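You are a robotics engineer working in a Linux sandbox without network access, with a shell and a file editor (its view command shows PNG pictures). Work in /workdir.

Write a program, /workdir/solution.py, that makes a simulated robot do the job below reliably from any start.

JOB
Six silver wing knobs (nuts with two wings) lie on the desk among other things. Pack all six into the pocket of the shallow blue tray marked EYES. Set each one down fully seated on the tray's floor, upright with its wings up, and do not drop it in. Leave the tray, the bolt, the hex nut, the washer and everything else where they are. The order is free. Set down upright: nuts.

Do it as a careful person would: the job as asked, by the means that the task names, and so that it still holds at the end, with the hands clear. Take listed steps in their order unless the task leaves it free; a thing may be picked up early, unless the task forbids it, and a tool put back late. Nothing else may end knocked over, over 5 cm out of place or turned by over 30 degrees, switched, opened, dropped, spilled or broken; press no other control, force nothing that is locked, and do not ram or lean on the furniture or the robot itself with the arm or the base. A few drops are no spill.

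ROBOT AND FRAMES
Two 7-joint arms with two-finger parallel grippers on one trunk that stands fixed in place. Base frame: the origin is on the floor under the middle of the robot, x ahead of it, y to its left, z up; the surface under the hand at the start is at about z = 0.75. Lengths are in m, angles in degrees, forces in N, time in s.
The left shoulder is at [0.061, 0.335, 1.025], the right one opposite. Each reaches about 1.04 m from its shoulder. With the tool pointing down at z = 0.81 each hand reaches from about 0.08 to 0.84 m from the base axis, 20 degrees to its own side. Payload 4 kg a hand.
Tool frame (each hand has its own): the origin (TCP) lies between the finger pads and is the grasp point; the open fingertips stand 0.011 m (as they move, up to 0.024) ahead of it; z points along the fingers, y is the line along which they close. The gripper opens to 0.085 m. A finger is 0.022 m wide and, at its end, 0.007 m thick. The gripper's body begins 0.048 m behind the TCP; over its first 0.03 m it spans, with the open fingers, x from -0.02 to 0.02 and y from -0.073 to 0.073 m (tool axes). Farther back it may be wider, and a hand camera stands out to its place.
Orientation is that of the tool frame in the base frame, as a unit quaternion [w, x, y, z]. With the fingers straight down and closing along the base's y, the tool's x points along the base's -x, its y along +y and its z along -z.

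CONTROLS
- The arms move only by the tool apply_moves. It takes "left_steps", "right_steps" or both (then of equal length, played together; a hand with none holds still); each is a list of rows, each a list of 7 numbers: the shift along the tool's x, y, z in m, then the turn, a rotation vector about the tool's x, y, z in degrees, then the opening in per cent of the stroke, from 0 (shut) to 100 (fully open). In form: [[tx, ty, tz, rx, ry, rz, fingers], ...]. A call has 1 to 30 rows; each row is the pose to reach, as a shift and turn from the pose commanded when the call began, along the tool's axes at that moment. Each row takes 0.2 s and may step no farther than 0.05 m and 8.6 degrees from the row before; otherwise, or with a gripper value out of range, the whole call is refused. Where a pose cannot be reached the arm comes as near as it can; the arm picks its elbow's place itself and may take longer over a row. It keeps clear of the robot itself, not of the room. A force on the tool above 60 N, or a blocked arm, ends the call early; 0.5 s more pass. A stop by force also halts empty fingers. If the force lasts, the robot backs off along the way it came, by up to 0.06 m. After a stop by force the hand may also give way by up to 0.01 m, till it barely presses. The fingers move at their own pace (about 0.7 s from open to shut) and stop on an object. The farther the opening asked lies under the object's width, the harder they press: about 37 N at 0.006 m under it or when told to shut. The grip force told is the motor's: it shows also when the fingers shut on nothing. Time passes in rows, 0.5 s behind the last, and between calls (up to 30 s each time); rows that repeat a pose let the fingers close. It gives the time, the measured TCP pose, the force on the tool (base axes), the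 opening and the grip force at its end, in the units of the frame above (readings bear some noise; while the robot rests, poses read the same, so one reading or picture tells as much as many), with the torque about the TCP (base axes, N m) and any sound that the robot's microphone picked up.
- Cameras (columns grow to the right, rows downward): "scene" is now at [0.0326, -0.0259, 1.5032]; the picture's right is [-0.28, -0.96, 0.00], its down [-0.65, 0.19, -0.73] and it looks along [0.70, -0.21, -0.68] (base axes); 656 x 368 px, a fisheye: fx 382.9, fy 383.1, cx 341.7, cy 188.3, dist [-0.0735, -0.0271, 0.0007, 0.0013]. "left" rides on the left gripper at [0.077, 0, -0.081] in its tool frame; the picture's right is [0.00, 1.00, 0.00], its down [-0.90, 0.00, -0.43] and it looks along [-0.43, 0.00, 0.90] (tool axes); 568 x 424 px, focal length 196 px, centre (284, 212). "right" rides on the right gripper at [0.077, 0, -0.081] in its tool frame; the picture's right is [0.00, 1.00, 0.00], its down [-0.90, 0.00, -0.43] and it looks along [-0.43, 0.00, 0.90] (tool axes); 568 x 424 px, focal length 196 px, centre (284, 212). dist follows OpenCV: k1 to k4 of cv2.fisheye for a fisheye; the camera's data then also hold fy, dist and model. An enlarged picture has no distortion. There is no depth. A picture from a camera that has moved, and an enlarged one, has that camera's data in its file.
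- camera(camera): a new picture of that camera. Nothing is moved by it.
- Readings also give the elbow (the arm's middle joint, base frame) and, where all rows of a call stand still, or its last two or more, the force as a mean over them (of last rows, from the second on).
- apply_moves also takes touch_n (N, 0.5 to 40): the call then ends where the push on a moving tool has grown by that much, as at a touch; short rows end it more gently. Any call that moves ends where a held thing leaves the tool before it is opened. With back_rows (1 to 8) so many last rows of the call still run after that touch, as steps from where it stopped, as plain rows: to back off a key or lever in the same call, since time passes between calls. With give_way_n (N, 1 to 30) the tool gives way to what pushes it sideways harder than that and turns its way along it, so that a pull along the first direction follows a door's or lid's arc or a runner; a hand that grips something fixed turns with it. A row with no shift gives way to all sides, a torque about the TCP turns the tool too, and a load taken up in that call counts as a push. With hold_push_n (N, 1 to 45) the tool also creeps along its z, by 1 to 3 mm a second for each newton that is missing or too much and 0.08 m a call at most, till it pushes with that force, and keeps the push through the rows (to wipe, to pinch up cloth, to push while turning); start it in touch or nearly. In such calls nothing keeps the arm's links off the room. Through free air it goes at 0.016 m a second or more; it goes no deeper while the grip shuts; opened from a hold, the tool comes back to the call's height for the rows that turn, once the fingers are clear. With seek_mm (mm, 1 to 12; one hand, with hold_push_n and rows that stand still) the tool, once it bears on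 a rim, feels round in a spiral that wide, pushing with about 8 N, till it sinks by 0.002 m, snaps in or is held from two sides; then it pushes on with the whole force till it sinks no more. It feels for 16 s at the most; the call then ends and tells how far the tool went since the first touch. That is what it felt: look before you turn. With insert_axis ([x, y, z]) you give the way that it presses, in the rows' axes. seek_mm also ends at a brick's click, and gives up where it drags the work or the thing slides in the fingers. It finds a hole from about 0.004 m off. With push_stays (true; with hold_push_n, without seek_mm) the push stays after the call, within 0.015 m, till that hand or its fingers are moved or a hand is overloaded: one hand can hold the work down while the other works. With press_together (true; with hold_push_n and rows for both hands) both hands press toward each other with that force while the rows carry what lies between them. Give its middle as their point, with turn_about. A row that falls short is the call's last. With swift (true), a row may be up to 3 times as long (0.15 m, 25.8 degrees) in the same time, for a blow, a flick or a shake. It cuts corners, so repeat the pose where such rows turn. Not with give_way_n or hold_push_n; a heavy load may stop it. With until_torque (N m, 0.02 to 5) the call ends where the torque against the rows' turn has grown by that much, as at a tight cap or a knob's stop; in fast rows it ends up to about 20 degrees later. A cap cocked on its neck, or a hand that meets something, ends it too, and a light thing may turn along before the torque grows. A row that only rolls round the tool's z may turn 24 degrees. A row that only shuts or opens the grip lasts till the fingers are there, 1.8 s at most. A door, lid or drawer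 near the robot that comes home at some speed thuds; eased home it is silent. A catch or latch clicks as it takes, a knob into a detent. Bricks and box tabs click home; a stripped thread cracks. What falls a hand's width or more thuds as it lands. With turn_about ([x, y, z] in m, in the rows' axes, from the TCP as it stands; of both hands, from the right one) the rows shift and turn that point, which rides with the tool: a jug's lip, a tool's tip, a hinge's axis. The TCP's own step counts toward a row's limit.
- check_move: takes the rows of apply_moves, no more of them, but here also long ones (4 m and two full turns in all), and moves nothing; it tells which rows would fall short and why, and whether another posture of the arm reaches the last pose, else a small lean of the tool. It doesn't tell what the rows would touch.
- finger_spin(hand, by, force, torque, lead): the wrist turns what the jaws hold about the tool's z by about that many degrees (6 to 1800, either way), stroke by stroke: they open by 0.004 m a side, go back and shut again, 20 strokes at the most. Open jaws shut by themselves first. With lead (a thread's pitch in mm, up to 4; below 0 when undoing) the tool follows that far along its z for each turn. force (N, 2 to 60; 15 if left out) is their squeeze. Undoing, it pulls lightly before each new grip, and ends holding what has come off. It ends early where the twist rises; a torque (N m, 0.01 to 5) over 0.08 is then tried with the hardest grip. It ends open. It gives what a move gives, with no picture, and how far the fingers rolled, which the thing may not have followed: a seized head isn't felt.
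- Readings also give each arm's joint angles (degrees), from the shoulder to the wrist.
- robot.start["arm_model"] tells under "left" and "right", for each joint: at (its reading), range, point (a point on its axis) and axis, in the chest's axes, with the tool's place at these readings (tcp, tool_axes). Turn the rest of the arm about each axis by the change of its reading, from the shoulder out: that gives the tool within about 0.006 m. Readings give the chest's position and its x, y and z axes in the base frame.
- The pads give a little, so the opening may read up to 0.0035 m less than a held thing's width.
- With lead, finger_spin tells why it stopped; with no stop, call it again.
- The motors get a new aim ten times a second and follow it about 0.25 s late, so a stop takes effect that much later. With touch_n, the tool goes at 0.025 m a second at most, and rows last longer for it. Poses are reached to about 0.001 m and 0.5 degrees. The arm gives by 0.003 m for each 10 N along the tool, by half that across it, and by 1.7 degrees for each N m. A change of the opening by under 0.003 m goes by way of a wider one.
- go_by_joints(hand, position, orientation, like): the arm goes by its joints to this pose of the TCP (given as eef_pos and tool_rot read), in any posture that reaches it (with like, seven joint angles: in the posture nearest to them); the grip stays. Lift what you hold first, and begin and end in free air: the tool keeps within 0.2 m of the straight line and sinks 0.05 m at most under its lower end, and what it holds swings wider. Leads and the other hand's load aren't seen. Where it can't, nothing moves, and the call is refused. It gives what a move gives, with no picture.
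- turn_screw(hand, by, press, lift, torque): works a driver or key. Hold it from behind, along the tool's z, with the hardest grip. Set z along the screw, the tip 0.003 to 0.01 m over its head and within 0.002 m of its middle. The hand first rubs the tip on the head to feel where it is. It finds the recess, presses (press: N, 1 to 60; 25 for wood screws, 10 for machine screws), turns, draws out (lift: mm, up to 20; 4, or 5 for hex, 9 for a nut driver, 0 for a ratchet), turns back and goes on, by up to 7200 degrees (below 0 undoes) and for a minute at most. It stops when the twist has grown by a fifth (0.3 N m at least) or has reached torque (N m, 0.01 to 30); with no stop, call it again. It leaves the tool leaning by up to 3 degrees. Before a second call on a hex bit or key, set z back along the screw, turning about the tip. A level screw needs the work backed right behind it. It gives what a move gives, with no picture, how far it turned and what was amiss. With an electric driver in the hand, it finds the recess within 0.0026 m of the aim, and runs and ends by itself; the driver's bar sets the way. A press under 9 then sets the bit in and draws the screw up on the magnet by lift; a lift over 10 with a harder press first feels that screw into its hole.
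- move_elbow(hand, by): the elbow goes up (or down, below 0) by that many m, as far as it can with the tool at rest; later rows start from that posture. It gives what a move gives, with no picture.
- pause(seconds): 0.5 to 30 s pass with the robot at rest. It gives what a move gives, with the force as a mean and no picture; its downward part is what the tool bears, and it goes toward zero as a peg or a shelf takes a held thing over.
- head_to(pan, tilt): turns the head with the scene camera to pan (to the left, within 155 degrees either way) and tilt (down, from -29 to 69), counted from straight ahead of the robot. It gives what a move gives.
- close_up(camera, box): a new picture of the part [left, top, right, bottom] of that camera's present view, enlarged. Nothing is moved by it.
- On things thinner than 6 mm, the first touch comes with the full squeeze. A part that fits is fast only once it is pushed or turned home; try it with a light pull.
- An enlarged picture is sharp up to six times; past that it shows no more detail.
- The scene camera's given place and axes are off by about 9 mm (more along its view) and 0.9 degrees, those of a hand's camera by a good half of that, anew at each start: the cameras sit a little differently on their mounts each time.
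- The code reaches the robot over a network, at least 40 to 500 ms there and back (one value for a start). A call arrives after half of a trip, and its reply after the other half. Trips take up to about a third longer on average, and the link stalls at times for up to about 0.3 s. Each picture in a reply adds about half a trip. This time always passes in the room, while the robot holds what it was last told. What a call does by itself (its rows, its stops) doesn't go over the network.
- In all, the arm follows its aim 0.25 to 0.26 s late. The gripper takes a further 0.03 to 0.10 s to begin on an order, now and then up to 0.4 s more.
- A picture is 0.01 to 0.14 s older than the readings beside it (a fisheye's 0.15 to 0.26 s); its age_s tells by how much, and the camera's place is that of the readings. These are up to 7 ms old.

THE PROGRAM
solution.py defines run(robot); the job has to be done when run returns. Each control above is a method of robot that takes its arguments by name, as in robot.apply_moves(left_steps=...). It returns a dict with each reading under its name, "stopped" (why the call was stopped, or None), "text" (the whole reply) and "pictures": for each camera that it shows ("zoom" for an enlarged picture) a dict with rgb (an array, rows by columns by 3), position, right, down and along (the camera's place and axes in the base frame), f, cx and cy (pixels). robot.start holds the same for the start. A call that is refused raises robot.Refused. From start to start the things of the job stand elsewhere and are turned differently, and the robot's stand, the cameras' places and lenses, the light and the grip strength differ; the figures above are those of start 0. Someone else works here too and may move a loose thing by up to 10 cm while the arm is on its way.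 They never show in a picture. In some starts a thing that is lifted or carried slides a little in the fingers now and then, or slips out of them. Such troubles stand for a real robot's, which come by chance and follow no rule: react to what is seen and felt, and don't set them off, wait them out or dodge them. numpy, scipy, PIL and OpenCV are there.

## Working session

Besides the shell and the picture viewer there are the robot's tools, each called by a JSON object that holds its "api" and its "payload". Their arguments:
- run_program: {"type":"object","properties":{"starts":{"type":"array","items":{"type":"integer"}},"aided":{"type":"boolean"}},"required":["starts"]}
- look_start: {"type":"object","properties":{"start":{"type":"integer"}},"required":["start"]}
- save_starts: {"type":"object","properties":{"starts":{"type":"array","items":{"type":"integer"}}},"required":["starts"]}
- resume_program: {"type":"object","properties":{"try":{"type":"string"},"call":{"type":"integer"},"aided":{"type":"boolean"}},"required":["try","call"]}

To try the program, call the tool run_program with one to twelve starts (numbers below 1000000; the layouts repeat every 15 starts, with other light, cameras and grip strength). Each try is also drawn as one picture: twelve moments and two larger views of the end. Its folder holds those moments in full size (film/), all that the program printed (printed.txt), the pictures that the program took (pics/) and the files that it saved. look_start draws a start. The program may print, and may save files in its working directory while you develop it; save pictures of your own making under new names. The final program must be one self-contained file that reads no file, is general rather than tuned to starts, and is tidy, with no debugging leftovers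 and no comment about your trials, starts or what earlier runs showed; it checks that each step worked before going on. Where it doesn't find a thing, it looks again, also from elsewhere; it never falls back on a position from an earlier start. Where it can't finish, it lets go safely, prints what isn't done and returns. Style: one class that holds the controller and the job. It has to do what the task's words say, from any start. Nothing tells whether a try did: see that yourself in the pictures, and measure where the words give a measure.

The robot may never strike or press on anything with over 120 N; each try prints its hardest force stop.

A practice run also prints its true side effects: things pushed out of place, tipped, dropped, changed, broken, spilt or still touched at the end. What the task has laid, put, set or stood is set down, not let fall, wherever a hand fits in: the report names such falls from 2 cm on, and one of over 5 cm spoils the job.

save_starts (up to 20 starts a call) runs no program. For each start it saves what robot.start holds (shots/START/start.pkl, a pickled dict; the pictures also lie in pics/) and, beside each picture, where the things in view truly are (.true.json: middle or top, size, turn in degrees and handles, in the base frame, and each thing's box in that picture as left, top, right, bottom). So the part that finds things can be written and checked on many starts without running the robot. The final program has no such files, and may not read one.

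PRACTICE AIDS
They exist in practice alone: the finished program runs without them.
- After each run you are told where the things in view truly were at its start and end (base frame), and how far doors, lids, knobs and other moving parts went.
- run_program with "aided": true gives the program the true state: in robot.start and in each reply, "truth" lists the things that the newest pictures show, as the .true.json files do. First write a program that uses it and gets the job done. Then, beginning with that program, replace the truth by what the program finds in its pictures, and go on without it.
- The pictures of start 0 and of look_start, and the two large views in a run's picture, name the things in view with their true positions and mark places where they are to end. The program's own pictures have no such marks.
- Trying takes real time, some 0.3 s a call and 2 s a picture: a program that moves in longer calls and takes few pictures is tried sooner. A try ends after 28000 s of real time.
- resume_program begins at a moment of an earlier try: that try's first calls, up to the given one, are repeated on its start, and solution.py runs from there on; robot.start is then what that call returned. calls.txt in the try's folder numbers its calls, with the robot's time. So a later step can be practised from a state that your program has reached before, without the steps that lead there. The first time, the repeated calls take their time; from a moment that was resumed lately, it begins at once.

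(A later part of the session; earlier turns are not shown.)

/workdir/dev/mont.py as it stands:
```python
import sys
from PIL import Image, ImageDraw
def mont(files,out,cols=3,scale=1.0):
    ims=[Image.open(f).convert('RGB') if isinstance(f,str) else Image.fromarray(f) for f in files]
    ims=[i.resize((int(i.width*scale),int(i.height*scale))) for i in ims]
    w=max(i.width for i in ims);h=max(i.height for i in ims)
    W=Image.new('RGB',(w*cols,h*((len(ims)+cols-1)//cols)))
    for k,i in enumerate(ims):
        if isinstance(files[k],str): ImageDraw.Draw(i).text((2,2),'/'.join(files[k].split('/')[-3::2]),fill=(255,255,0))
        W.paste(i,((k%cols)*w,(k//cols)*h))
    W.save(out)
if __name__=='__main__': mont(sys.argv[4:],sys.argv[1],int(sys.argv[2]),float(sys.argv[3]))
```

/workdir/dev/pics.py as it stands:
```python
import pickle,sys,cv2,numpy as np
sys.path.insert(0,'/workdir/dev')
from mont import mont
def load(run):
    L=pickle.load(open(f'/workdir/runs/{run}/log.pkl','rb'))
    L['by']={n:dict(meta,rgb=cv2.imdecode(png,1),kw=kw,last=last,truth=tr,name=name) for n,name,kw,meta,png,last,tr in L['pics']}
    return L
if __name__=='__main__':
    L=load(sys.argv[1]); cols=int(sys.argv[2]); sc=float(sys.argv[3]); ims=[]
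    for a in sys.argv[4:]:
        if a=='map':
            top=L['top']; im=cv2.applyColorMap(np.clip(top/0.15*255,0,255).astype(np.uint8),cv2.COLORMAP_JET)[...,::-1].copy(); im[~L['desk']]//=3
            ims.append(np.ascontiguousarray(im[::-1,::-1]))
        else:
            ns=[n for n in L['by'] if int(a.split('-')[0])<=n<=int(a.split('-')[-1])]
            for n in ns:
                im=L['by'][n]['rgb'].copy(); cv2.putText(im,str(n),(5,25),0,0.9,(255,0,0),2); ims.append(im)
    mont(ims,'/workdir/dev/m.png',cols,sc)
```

{"api": "run_program", "payload": {"starts": [1,5,8,10,11,12], "aided": true}}

```text
start 1: the program ran to its end; ended at 22 s after 7 calls; force stops 0; side effects: none; picture: runs/007_start1/film.png
truly, at the start (base frame, m): wing nut middle [0.37, 0.141, 0.76], turned 119.0 degrees; eye tray middle [0.559, -0.104, 0.766], turned 136.0 degrees; wing nut middle [0.6, 0.119, 0.76], turned 9.0 degrees; wing nut middle [0.408, 0.037, 0.76], turned 12.0 degrees; wing nut middle [0.481, -0.341, 0.76], turned -4.0 degrees; wing nut middle [0.379, -0.076, 0.76], turned -59.0 degrees; wing nut middle [0.403, -0.342, 0.76], turned -108.0 degrees; vision computer power button middle [0.513, -0.498, 0.977], slid to -0.0 (shut 0.0, open 0.002); brass screw eye middle [0.7, 0.16, 0.804], turned -90.0 degrees; bolt middle [0.48, 0.05, 0.759], turned -90.0 degrees; brass screw eye middle [0.7, 0.1, 0.804], turned -90.0 degrees; brass screw eye middle [0.7, 0.04, 0.804], turned -90.0 degrees; test block middle [0.7, 0.1, 0.772], turned -90.0 degrees; washer middle [0.51, -0.31, 0.751], turned -90.0 degrees; vision computer middle [0.702, -0.46, 0.934], turned -90.0 degrees; nut middle [0.44, -0.075, 0.754], turned -90.0 degrees
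truly, at the end (base frame, m): wing nut middle [0.37, 0.141, 0.76], turned 119.0 degrees; eye tray middle [0.559, -0.104, 0.766], turned 136.0 degrees; wing nut middle [0.6, 0.119, 0.76], turned 9.0 degrees; wing nut middle [0.408, 0.037, 0.76], turned 12.0 degrees; wing nut middle [0.481, -0.341, 0.76], turned -4.0 degrees; wing nut middle [0.379, -0.076, 0.76], turned -59.0 degrees; wing nut middle [0.403, -0.342, 0.76], turned -108.0 degrees; vision computer power button middle [0.513, -0.498, 0.977], slid to -0.0 (shut 0.0, open 0.002); capture button middle [0.325, 0.58, 0.784], slid to -0.0 (shut 0.0, open 0.002); washer middle [0.51, -0.31, 0.751], turned -90.0 degrees; vision computer middle [0.702, -0.46, 0.934], turned -90.0 degrees; pen pot middle [0.65, -0.3, 0.799], turned -90.0 degrees; peg stand middle [0.544, 0.846, 0.792], turned -76.0 degrees
truly, parts that move: vision computer power button slides from 0 (shut) to 2 (open) mm: -0 at the start, -0 to -0 on the way, -0 at the end; capture button slides from 0 (shut) to 2 (open) mm: -0 at the start, -0 to -0 on the way, -0 at the end
raceback (most recent call last):
  File "solution.py", line 971, in run
    job.run()
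    ~~~~~~~^^
  File "solution.py", line 910, in run
    self.survey()
    ~~~~~~~~~~~^^
  File "solution.py", line 798, in survey
    self.calibrate(hand)
    ~~~~~~~~~~~~~~^^^^^^
  File "solution.py", line 693, in calibrate
    self.go_to_see(points[k], 0.3, [hand], angles=(42,), slant=30)
    ~~~~~~~~~~~~~~^^^^^^^^^^^^^^^^^^^^^^^^^^^^^^^^^^^^^^^^^^^^^^^^
  File "solution.py", line 574, in go_to_see
    raise RuntimeError("no hand gets a view of that place")
RuntimeError: no hand gets a view of that place

start 5: the program ran to its end; ended at 369 s after 191 calls; force stops 0; side effects: none; picture: runs/007_start5/film.png
truly, at the start (base frame, m): wing nut middle [0.591, 0.084, 0.76], turned 5.0 degrees; eye tray middle [0.545, -0.175, 0.766], turned -172.0 degrees; wing nut middle [0.478, 0.021, 0.76], turned -177.0 degrees; wing nut middle [0.414, -0.01, 0.76], turned 62.0 degrees; wing nut middle [0.607, 0.003, 0.76], turned -29.0 degrees; wing nut middle [0.621, -0.339, 0.76], turned -53.0 degrees; wing nut middle [0.51, -0.291, 0.76], turned 21.0 degrees; vision computer power button middle [0.563, -0.498, 0.977], slid to -0.0 (shut 0.0, open 0.002); vision computer middle [0.752, -0.46, 0.934], turned -90.0 degrees; capture button middle [0.375, 0.58, 0.784], slid to -0.0 (shut 0.0, open 0.002); washer middle [0.56, -0.31, 0.751], turned -90.0 degrees; pen pot middle [0.7, -0.3, 0.799], turned -90.0 degrees; eraser middle [0.73, -0.17, 0.756], turned -90.0 degrees; peg stand middle [0.594, 0.846, 0.792], turned -76.0 degrees; nut middle [0.49, -0.075, 0.754], turned -90.0 degrees; nut tub middle [0.682, 0.847, 0.792], turned -90.0 degrees
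truly, at the end (base frame, m): wing nut middle [0.584, -0.19, 0.764], turned -82.0 degrees; eye tray middle [0.545, -0.175, 0.766], turned -172.0 degrees; wing nut middle [0.579, -0.148, 0.764], turned 98.0 degrees; wing nut middle [0.549, -0.197, 0.764], turned 98.0 degrees; wing nut middle [0.512, -0.202, 0.764], turned -82.0 degrees; wing nut middle [0.621, -0.339, 0.76], turned -53.0 degrees; wing nut middle [0.541, -0.154, 0.764], turned 98.0 degrees; capture button middle [0.375, 0.58, 0.784], slid to -0.0 (shut 0.0, open 0.002); washer middle [0.56, -0.31, 0.751], turned -90.0 degrees; vision computer middle [0.752, -0.46, 0.934], turned -90.0 degrees; pen pot middle [0.7, -0.3, 0.799], turned -90.0 degrees
truly, parts that move: vision computer power button slides from 0 (shut) to 2 (open) mm: -0 at the start, -0 to -0 on the way, -0 at the end; capture button slides from 0 (shut) to 2 (open) mm: -0 at the start, -0 to -0 on the way, -0 at the end
Looking again, as no grip reaches a nut
Looking again, as a nut is no longer where it was seen
Looking again, as no grip reaches a nut
Looking again, as no grip reaches a nut
Looking again, as no grip reaches a nut
Looking again, as no grip reaches a nut
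5 of 6 wing nuts stand in the tray.

start 8: the program ran to its end; ended at 378 s after 211 calls; force stops 0; side effects: none; picture: runs/007_start8/film.png
truly, at the start (base frame, m): wing nut middle [0.649, 0.16, 0.76], turned 78.0 degrees; eye tray middle [0.581, -0.051, 0.766], turned 103.0 degrees; wing nut middle [0.397, 0.098, 0.76], turned 112.0 degrees; wing nut middle [0.55, 0.185, 0.76], turned 107.0 degrees; wing nut middle [0.476, 0.013, 0.76], turned -157.0 degrees; wing nut middle [0.567, -0.217, 0.76], turned 12.0 degrees; wing nut middle [0.609, -0.265, 0.76], turned 131.0 degrees; vision computer power button middle [0.563, -0.448, 0.977], slid to -0.0 (shut 0.0, open 0.002); washer middle [0.56, -0.26, 0.751], turned -90.0 degrees; pen pot middle [0.7, -0.25, 0.799], turned -90.0 degrees; bolt middle [0.53, 0.1, 0.759], turned -90.0 degrees; vision computer middle [0.752, -0.41, 0.934], turned -90.0 degrees; nut middle [0.49, -0.025, 0.754], turned -90.0 degrees; brass screw eye middle [0.75, 0.21, 0.804], turned -90.0 degrees; brass screw eye middle [0.75, 0.15, 0.804], turned -90.0 degrees; eraser middle [0.73, -0.12, 0.756], turned -90.0 degrees
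truly, at the end (base frame, m): wing nut middle [0.649, 0.16, 0.76], turned 78.0 degrees; eye tray middle [0.581, -0.051, 0.766], turned 103.0 degrees; wing nut middle [0.566, -0.095, 0.764], turned -166.0 degrees; wing nut middle [0.602, -0.046, 0.764], turned -167.0 degrees; wing nut middle [0.606, -0.084, 0.764], turned -178.0 degrees; wing nut middle [0.558, -0.056, 0.764], turned 12.0 degrees; capture button middle [0.375, 0.63, 0.784], slid to -0.0 (shut 0.0, open 0.002); vision computer middle [0.752, -0.41, 0.934], turned -90.0 degrees; pen pot middle [0.7, -0.25, 0.799], turned -90.0 degrees
truly, parts that move: vision computer power button slides from 0 (shut) to 2 (open) mm: -0 at the start, -0 to -0 on the way, -0 at the end; capture button slides from 0 (shut) to 2 (open) mm: -0 at the start, -0 to -0 on the way, -0 at the end
Looking again, as the fingers did not close on the nut as they should
Looking again, as the fingers did not close on the nut as they should
Looking again, as no grip reaches a nut
Looking again, as no grip reaches a nut
Looking again, as no grip reaches a nut
Looking again, as no grip reaches a nut
Looking again, as no grip reaches a nut
5 of 6 wing nuts stand in the tray.

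start 10: the program ran to its end; ended at 332 s after 181 calls; force stops 0; side effects: none; picture: runs/007_start10/film.png
truly, at the start (base frame, m): wing nut middle [0.81, 0.161, 0.76], turned 149.0 degrees; eye tray middle [0.777, 0.012, 0.766], turned 115.0 degrees; wing nut middle [0.626, 0.19, 0.76], turned -31.0 degrees; wing nut middle [0.679, 0.232, 0.76], turned 113.0 degrees; wing nut middle [0.651, -0.04, 0.76], turned 72.0 degrees; wing nut middle [0.642, -0.111, 0.76], turned 108.0 degrees; wing nut middle [0.681, -0.307, 0.76], turned 12.0 degrees; washer middle [0.71, -0.21, 0.751], turned -90.0 degrees; bolt middle [0.68, 0.15, 0.759], turned -90.0 degrees; nut middle [0.64, 0.025, 0.754], turned -90.0 degrees; pen pot middle [0.85, -0.2, 0.799], turned -90.0 degrees; vision computer middle [0.902, -0.36, 0.934], turned -90.0 degrees
truly, at the end (base frame, m): wing nut middle [0.8, 0.021, 0.764], turned -156.0 degrees; eye tray middle [0.777, 0.012, 0.766], turned 115.0 degrees; wing nut middle [0.772, -0.032, 0.764], turned -166.0 degrees; wing nut middle [0.759, 0.003, 0.764], turned -155.0 degrees; wing nut middle [0.809, -0.013, 0.764], turned 23.0 degrees
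truly, parts that move: capture button slides from 0 (shut) to 2 (open) mm: -0 at the start, -0 to -0 on the way, -0 at the end; vision computer power button slides from 0 (shut) to 2 (open) mm: -0 at the start, -0 to -0 on the way, -0 at the end
Looking again, as no grip reaches a nut
6 of 6 wing nuts stand in the tray.

start 11: the program ran to its end; ended at 346 s after 209 calls; force stops 0; side effects: none; picture: runs/007_start11/film.png
truly, at the start (base frame, m): wing nut middle [0.442, 0.038, 0.76], turned 4.0 degrees; eye tray middle [0.596, -0.114, 0.766], turned 165.0 degrees; wing nut middle [0.602, 0.164, 0.76], turned -47.0 degrees; wing nut middle [0.653, 0.012, 0.76], turned 61.0 degrees; wing nut middle [0.435, -0.086, 0.76], turned 109.0 degrees; wing nut middle [0.508, -0.405, 0.76], turned 83.0 degrees; wing nut middle [0.595, -0.274, 0.76], turned 55.0 degrees; vision computer power button middle [0.563, -0.498, 0.977], slid to -0.0 (shut 0.0, open 0.002); bolt middle [0.53, 0.05, 0.759], turned -90.0 degrees; washer middle [0.56, -0.31, 0.751], turned -90.0 degrees; brass screw eye middle [0.75, 0.16, 0.804], turned -90.0 degrees; brass screw eye middle [0.75, 0.1, 0.804], turned -90.0 degrees; brass screw eye middle [0.75, 0.04, 0.804], turned -90.0 degrees; test block middle [0.75, 0.1, 0.772], turned -90.0 degrees; pen pot middle [0.7, -0.3, 0.799], turned -90.0 degrees; nut middle [0.49, -0.075, 0.754], turned -90.0 degrees
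truly, at the end (base frame, m): wing nut middle [0.605, -0.091, 0.764], turned 62.0 degrees; eye tray middle [0.596, -0.114, 0.766], turned 165.0 degrees; wing nut middle [0.59, -0.137, 0.764], turned 75.0 degrees; wing nut middle [0.508, -0.405, 0.76], turned 83.0 degrees; wing nut middle [0.595, -0.274, 0.76], turned 55.0 degrees; capture button middle [0.375, 0.58, 0.784], slid to -0.0 (shut 0.0, open 0.002); washer middle [0.56, -0.31, 0.751], turned -90.0 degrees; vision computer middle [0.752, -0.46, 0.934], turned -90.0 degrees; pen pot middle [0.7, -0.3, 0.799], turned -90.0 degrees
truly, parts that move: vision computer power button slides from 0 (shut) to 2 (open) mm: -0 at the start, -0 to -0 on the way, -0 at the end; capture button slides from 0 (shut) to 2 (open) mm: -0 at the start, -0 to -0 on the way, -0 at the end
Looking again, as no grip reaches a nut
Looking again, as no grip reaches a nut
Looking again, as the fingers did not close on the nut as they should
Looking again, as a nut is no longer where it was seen
Looking again, as no grip reaches a nut
Looking again, as no grip reaches a nut
Looking again, as no grip reaches a nut
Looking again, as no grip reaches a nut
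Looking again, as no grip reaches a nut
Looking again, as no grip reaches a nut
Looking again, as no grip reaches a nut
Looking again, as no grip reaches a nut
4 of 6 wing nuts stand in the tray.

start 12: the program ran to its end; ended at 345 s after 184 calls; force stops 0; side effects: none; picture: runs/007_start12/film.png
truly, at the start (base frame, m): wing nut middle [0.51, 0.278, 0.76], turned 54.0 degrees; eye tray middle [0.691, 0.084, 0.766], turned 100.0 degrees; wing nut middle [0.71, 0.243, 0.76], turned 3.0 degrees; wing nut middle [0.472, 0.104, 0.76], turned 123.0 degrees; wing nut middle [0.521, -0.217, 0.76], turned -48.0 degrees; wing nut middle [0.511, -0.027, 0.76], turned 147.0 degrees; wing nut middle [0.562, -0.326, 0.76], turned 140.0 degrees; bolt middle [0.58, 0.15, 0.759], turned -90.0 degrees; washer middle [0.61, -0.21, 0.751], turned -90.0 degrees; nut middle [0.54, 0.025, 0.754], turned -90.0 degrees; pen pot middle [0.75, -0.2, 0.799], turned -90.0 degrees; brass screw eye middle [0.8, 0.2, 0.804], turned -90.0 degrees; vision computer middle [0.802, -0.36, 0.934], turned -90.0 degrees; brass screw eye middle [0.8, 0.14, 0.804], turned -90.0 degrees; brass screw eye middle [0.8, 0.26, 0.804], turned -90.0 degrees; test block middle [0.8, 0.2, 0.772], turned -90.0 degrees
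truly, at the end (base frame, m): wing nut middle [0.702, 0.126, 0.764], turned 11.0 degrees; eye tray middle [0.689, 0.084, 0.766], turned 101.0 degrees; wing nut middle [0.71, 0.088, 0.764], turned -1.0 degrees; wing nut middle [0.713, 0.051, 0.764], turned 11.0 degrees; wing nut middle [0.668, 0.079, 0.764], turned 11.0 degrees; wing nut middle [0.674, 0.043, 0.764], turned -169.0 degrees; wing nut middle [0.657, 0.118, 0.764], turned -171.0 degrees; capture button middle [0.425, 0.68, 0.784], slid to -0.0 (shut 0.0, open 0.002); washer middle [0.61, -0.21, 0.751], turned -90.0 degrees; vision computer middle [0.802, -0.36, 0.934], turned -90.0 degrees; bolt middle [0.58, 0.15, 0.759], turned -90.0 degrees
truly, parts that move: capture button slides from 0 (shut) to 2 (open) mm: -0 at the start, -0 to -0 on the way, -0 at the end; vision computer power button slides from 0 (shut) to 2 (open) mm: -0 at the start, -0 to -0 on the way, -0 at the end
Looking again, as no grip reaches a nut
Looking again, as the fingers did not close on the nut as they should
6 of 6 wing nuts stand in the tray.
```

```bash
cd /workdir; cat > dev/maps.py <<'E'
import sys; sys.path.insert(0,'/workdir/dev')
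from pics import *
ims=[]
for run in sys.argv[2:]:
    L=load(run); top=L['top']; im=cv2.applyColorMap(np.clip(top/0.2*255,0,255).astype(np.uint8),cv2.COLORMAP_JET)[...,::-1].copy(); im[~L['desk']]//=3
    for n in L['nuts']:
        c=(n['centre'][:2]-(0.15,-0.7))/0.002; d=9.5*np.array([np.cos(np.radians(n['yaw'])),np.sin(np.radians(n['yaw']))])
        cv2.line(im,tuple((c-d)[::-1].astype(int).tolist()),tuple((c+d)[::-1].astype(int).tolist()),(255,255,255) if n['rest']=='upright' else (255,0,255),2)
    im=np.ascontiguousarray(im[::-1,::-1][40:430,60:590]); cv2.putText(im,run,(5,380),0,0.6,(255,255,255),1); ims.append(im)
mont(ims,'/workdir/dev/m.png',int(sys.argv[1]),1)
E
python dev/maps.py 3 007_start{1,5,8,10,11,12}; for s in 8 11 12; do echo == $s; grep -B9 -A3 'TROUBLE the fingers did not' runs/007_start$s/dbg.txt | grep -v spots | cut -c1-170; done; tail -qn1 runs/007_start*/dbg.txt; grep -h calibrate runs/007_start*/dbg.txt | grep -v self
```

```text
== 8
  plan [ 0.6082 -0.2636  0.7596] 130 upright right [  0.613  -0.267   0.778 327.417 -31.   ] skew 17 cost 1.71 floor 0.754 30
   travel right [  0.606  -0.26    0.838 132.128  31.094] [  0.613  -0.267   0.818 327.417 -31.   ] [[0.5, -0.23, 0.82, 182.78, 14.57], [0.55, -0.24, 0.84, 275.98, -23.15
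#62 apply_moves right t=113.9 rows=16 p=[0.5224, -0.2363, 0.8286] w=0.0280 F=[0.3, -0.1, 0.4] j=[-16  50 -50  94  44  62   0] 
#63 apply_moves right t=117.5 rows=15 p=[0.6142, -0.2673, 0.8155] w=0.0280 F=[-0.5, -0.1, 0.6] j=[-11  53 -50 105  90  60  60] 
#64 apply_moves right t=118.7 rows=3 p=[0.612, -0.2654, 0.8038] w=0.0280 F=[-0.9, 0.8, -0.2] j=[-11  54 -49 106  91  59  58] 
#65 apply_moves right t=120.1 rows=4 p=[0.6129, -0.2681, 0.7882] w=0.0280 F=[-0.2, -0.3, -0.9] j=[-10  56 -48 106  93  59  56] 
#66 apply_moves right t=122.0 rows=6 p=[0.6135, -0.2663, 0.7791] w=0.0280 F=[0.6, 0.0, 0.0] j=[-10  57 -48 106  95  60  55] 
#67 apply_moves right t=123.0 rows=2 p=[0.6146, -0.2664, 0.7793] w=0.0028 F=[0.8, -0.4, 0.5] j=[-10  57 -48 106  95  59  56] 
        TRUTH ('wing nut', 0.608, -0.262, 0.76, 147, 1)
TROUBLE the fingers did not close on the nut as they should
#68 apply_moves right t=124.0 rows=3 p=[0.6146, -0.2663, 0.7793] w=0.0028 F=[-1.4, 0.0, 0.7] j=[-10  57 -47 106  96  59  54] stopped in row 2 (right hand): the force on t
#69 apply_moves right t=125.0 rows=2 p=[0.6147, -0.2663, 0.7792] w=0.0207 F=[0.7, 0.1, -0.7] j=[-10  57 -47 105  95  59  56] 
        TRUTH ('wing nut', 0.608, -0.262, 0.76, 147, 0)
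--
      fit [0.476 0.009] [('u', [0.4756, 0.0106], 24, 0.64, 0.57), ('l', [0.4728, 0.0032], 338, 0.33, 0.19)]
  plan [0.4756 0.0106 0.7596] 24 upright left [  0.48    0.015   0.778 221.044  31.   ] skew 17 cost 1.54 floor 0.754 25
   travel left [  0.479   0.012   0.835 223.664  24.192] [  0.48    0.015   0.818 221.044  31.   ] straight clear [0.02] [0.03 0.02] 0
#96 apply_moves left t=176.9 rows=2 p=[0.4792, 0.015, 0.8194] w=0.0284 F=[-0.9, -0.3, -0.4] j=[ 84  56  52  92 -14  46 -79] 
#97 apply_moves left t=178.1 rows=3 p=[0.4806, 0.0152, 0.8069] w=0.0284 F=[-0.2, -0.7, -0.5] j=[ 84  57  52  93 -15  44 -79] 
#98 apply_moves left t=179.5 rows=4 p=[0.4806, 0.0138, 0.7897] w=0.0284 F=[-0.2, 0.1, -0.6] j=[ 83  59  51  93 -16  43 -80] 
#99 apply_moves left t=181.3 rows=6 p=[0.4797, 0.014, 0.7791] w=0.0284 F=[-0.2, -0.1, -0.1] j=[ 83  60  50  93 -16  42 -80] 
#100 apply_moves left t=182.3 rows=2 p=[0.4809, 0.0141, 0.7791] w=0.0029 F=[-0.7, -0.4, 0.3] j=[ 83  60  50  93 -16  42 -80] 
        TRUTH ('wing nut', 0.474, 0.009, 0.76, -140, 0)
TROUBLE the fingers did not close on the nut as they should
#101 apply_moves left t=183.2 rows=3 p=[0.4807, 0.014, 0.7791] w=0.0029 F=[-0.3, 0.0, -0.1] j=[ 83  60  50  93 -16  42 -80] stopped in row 2 (left hand): the force on the
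        TRUTH ('wing nut', 0.474, 0.008, 0.76, -140, 0)
#102 apply_moves left t=184.2 rows=2 p=[0.4808, 0.0141, 0.779] w=0.0206 F=[0.1, 0.1, -1.4] j=[ 83  60  50  93 -16  42 -80] 
== 11
      fit [0.603 0.167] [('u', [0.6012, 0.1643], 133, 0.7, 0.54), ('l', [0.6025, 0.1659], 104, 0.27, 0.13)]
  plan [0.6012 0.1643 0.7596] 133 upright left [  0.6     0.166   0.777 132.655  10.   ] skew 0 cost 0.47 floor 0.754 20
   travel left [  0.602   0.167   0.838 131.94   10.027] [  0.6     0.166   0.817 132.655  10.   ] straight clear [0.021] [0.021 0.022] 0
#105 apply_moves left t=183.5 rows=2 p=[0.5996, 0.1664, 0.8159] w=0.0274 F=[0.2, -1.0, 0.5] j=[  0  46 -23  89  17  41  20] 
        TRUTH ('wing nut', 0.56, 0.117, 0.76, -44, 0)
#106 apply_moves left t=184.7 rows=3 p=[0.6014, 0.1656, 0.8045] w=0.0274 F=[1.1, -0.4, 0.1] j=[  0  47 -22  89  17  39  20] 
#107 apply_moves left t=186.0 rows=4 p=[0.5999, 0.1653, 0.788] w=0.0274 F=[-0.4, 0.7, -1.2] j=[  2  48 -21  90  18  36  19] 
#108 apply_moves left t=187.8 rows=6 p=[0.6002, 0.1658, 0.7786] w=0.0274 F=[0.5, -0.2, 0.0] j=[  1  49 -21  90  18  35  20] 
#109 apply_moves left t=188.8 rows=2 p=[0.6003, 0.1647, 0.7785] w=0.0000 F=[-0.1, 0.1, 0.8] j=[  1  49 -21  90  18  35  20] 
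TROUBLE the fingers did not close on the nut as they should
#110 apply_moves left t=189.8 rows=2 p=[0.6003, 0.1647, 0.7785] w=0.0209 F=[-0.1, 0.0, 0.2] j=[  1  49 -21  90  18  35  20] 
#111 apply_moves left t=191.8 rows=7 p=[0.6003, 0.1649, 0.8398] w=0.0209 F=[-0.1, -0.2, 0.1] j=[ -1  44 -24  88  16  43  20] 
  plan [0.4418 0.0389 0.7596] 4 upright left [  0.442   0.039   0.776 184.466   0.   ] skew 0 cost 0.44 floor 0.754 20
== 12
      fit [ 0.561 -0.324] [('u', [0.562, -0.326], 141, 0.59, 0.73), ('l', [0.5634, -0.3243], 95, 0.26, 0.02)]
  plan [ 0.562  -0.326   0.7596] 141 upright right [  0.566  -0.328   0.778 337.566 -24.   ] skew 17 cost 1.60 floor 0.754 5
   travel right [  0.566  -0.326   0.838 320.594 -23.876] [  0.566  -0.328   0.818 337.566 -24.   ] straight clear [0.007] [0.007 0.011] 0
#152 apply_moves right t=282.0 rows=4 p=[0.5653, -0.3286, 0.8189] w=0.0284 F=[0.1, -0.4, -0.4] j=[ -2  35 -13 116  67  21  88] 
#153 apply_moves right t=283.2 rows=3 p=[0.5665, -0.3277, 0.8071] w=0.0284 F=[-0.4, 0.7, -0.6] j=[ -1  36 -11 116  70  19  85] 
#154 apply_moves right t=284.7 rows=4 p=[0.5653, -0.3282, 0.7882] w=0.0284 F=[0.2, -0.6, 0.1] j=[  4  38  -5 117  77  15  78] 
#155 apply_moves right t=286.3 rows=5 p=[0.5658, -0.3279, 0.7785] w=0.0284 F=[1.2, 0.7, -0.5] j=[  5  40  -3 117  80  14  74] 
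#156 apply_moves right t=287.5 rows=2 p=[0.5658, -0.3278, 0.7786] w=0.0027 F=[-0.1, -0.4, 1.7] j=[  5  40  -3 117  80  14  73] 
        TRUTH ('wing nut', 0.555, -0.323, 0.76, 157, 4)
TROUBLE the fingers did not close on the nut as they should
#157 apply_moves right t=288.5 rows=3 p=[0.5663, -0.3278, 0.7786] w=0.0027 F=[0.9, -0.7, 0.1] j=[  5  40  -3 117  80  14  73] stopped in row 2 (right hand): the force on 
        TRUTH ('wing nut', 0.556, -0.323, 0.76, 157, 4)
#158 apply_moves right t=289.5 rows=2 p=[0.5663, -0.3276, 0.7785] w=0.0209 F=[-0.5, 0.3, 0.1] j=[  5  40  -3 117  80  14  73] 
real 23 cpu 2
real 527 cpu 90
real 544 cpu 124
real 518 cpu 86
real 560 cpu 108
real 581 cpu 108
  File "solution.py", line 693, in calibrate
calibrate left [ 2.7  0.  14.1 -0.1] 0.86
calibrate right [ 1.7  5.6  4.  -0.3] 0.92
calibrate left [3.4 4.5 2.9 0.2] 0.91
calibrate right [ 2.6 -1.7  0.2  0.2] 0.9
calibrate left [-0.9  2.7 -1.8 -0.2] 0.91
calibrate right [-4.5 -0.4 11.  -0.5] 0.9
calibrate left [6.5 0.3 3.7 0.3] 0.9
calibrate right [ 7.   0.4 -3.5 -0.4] 0.92
calibrate left [ 1.1  3.7  9.9 -0.2] 0.85
calibrate right [-0.6 -0.5 -2.2  0. ] 0.92
```

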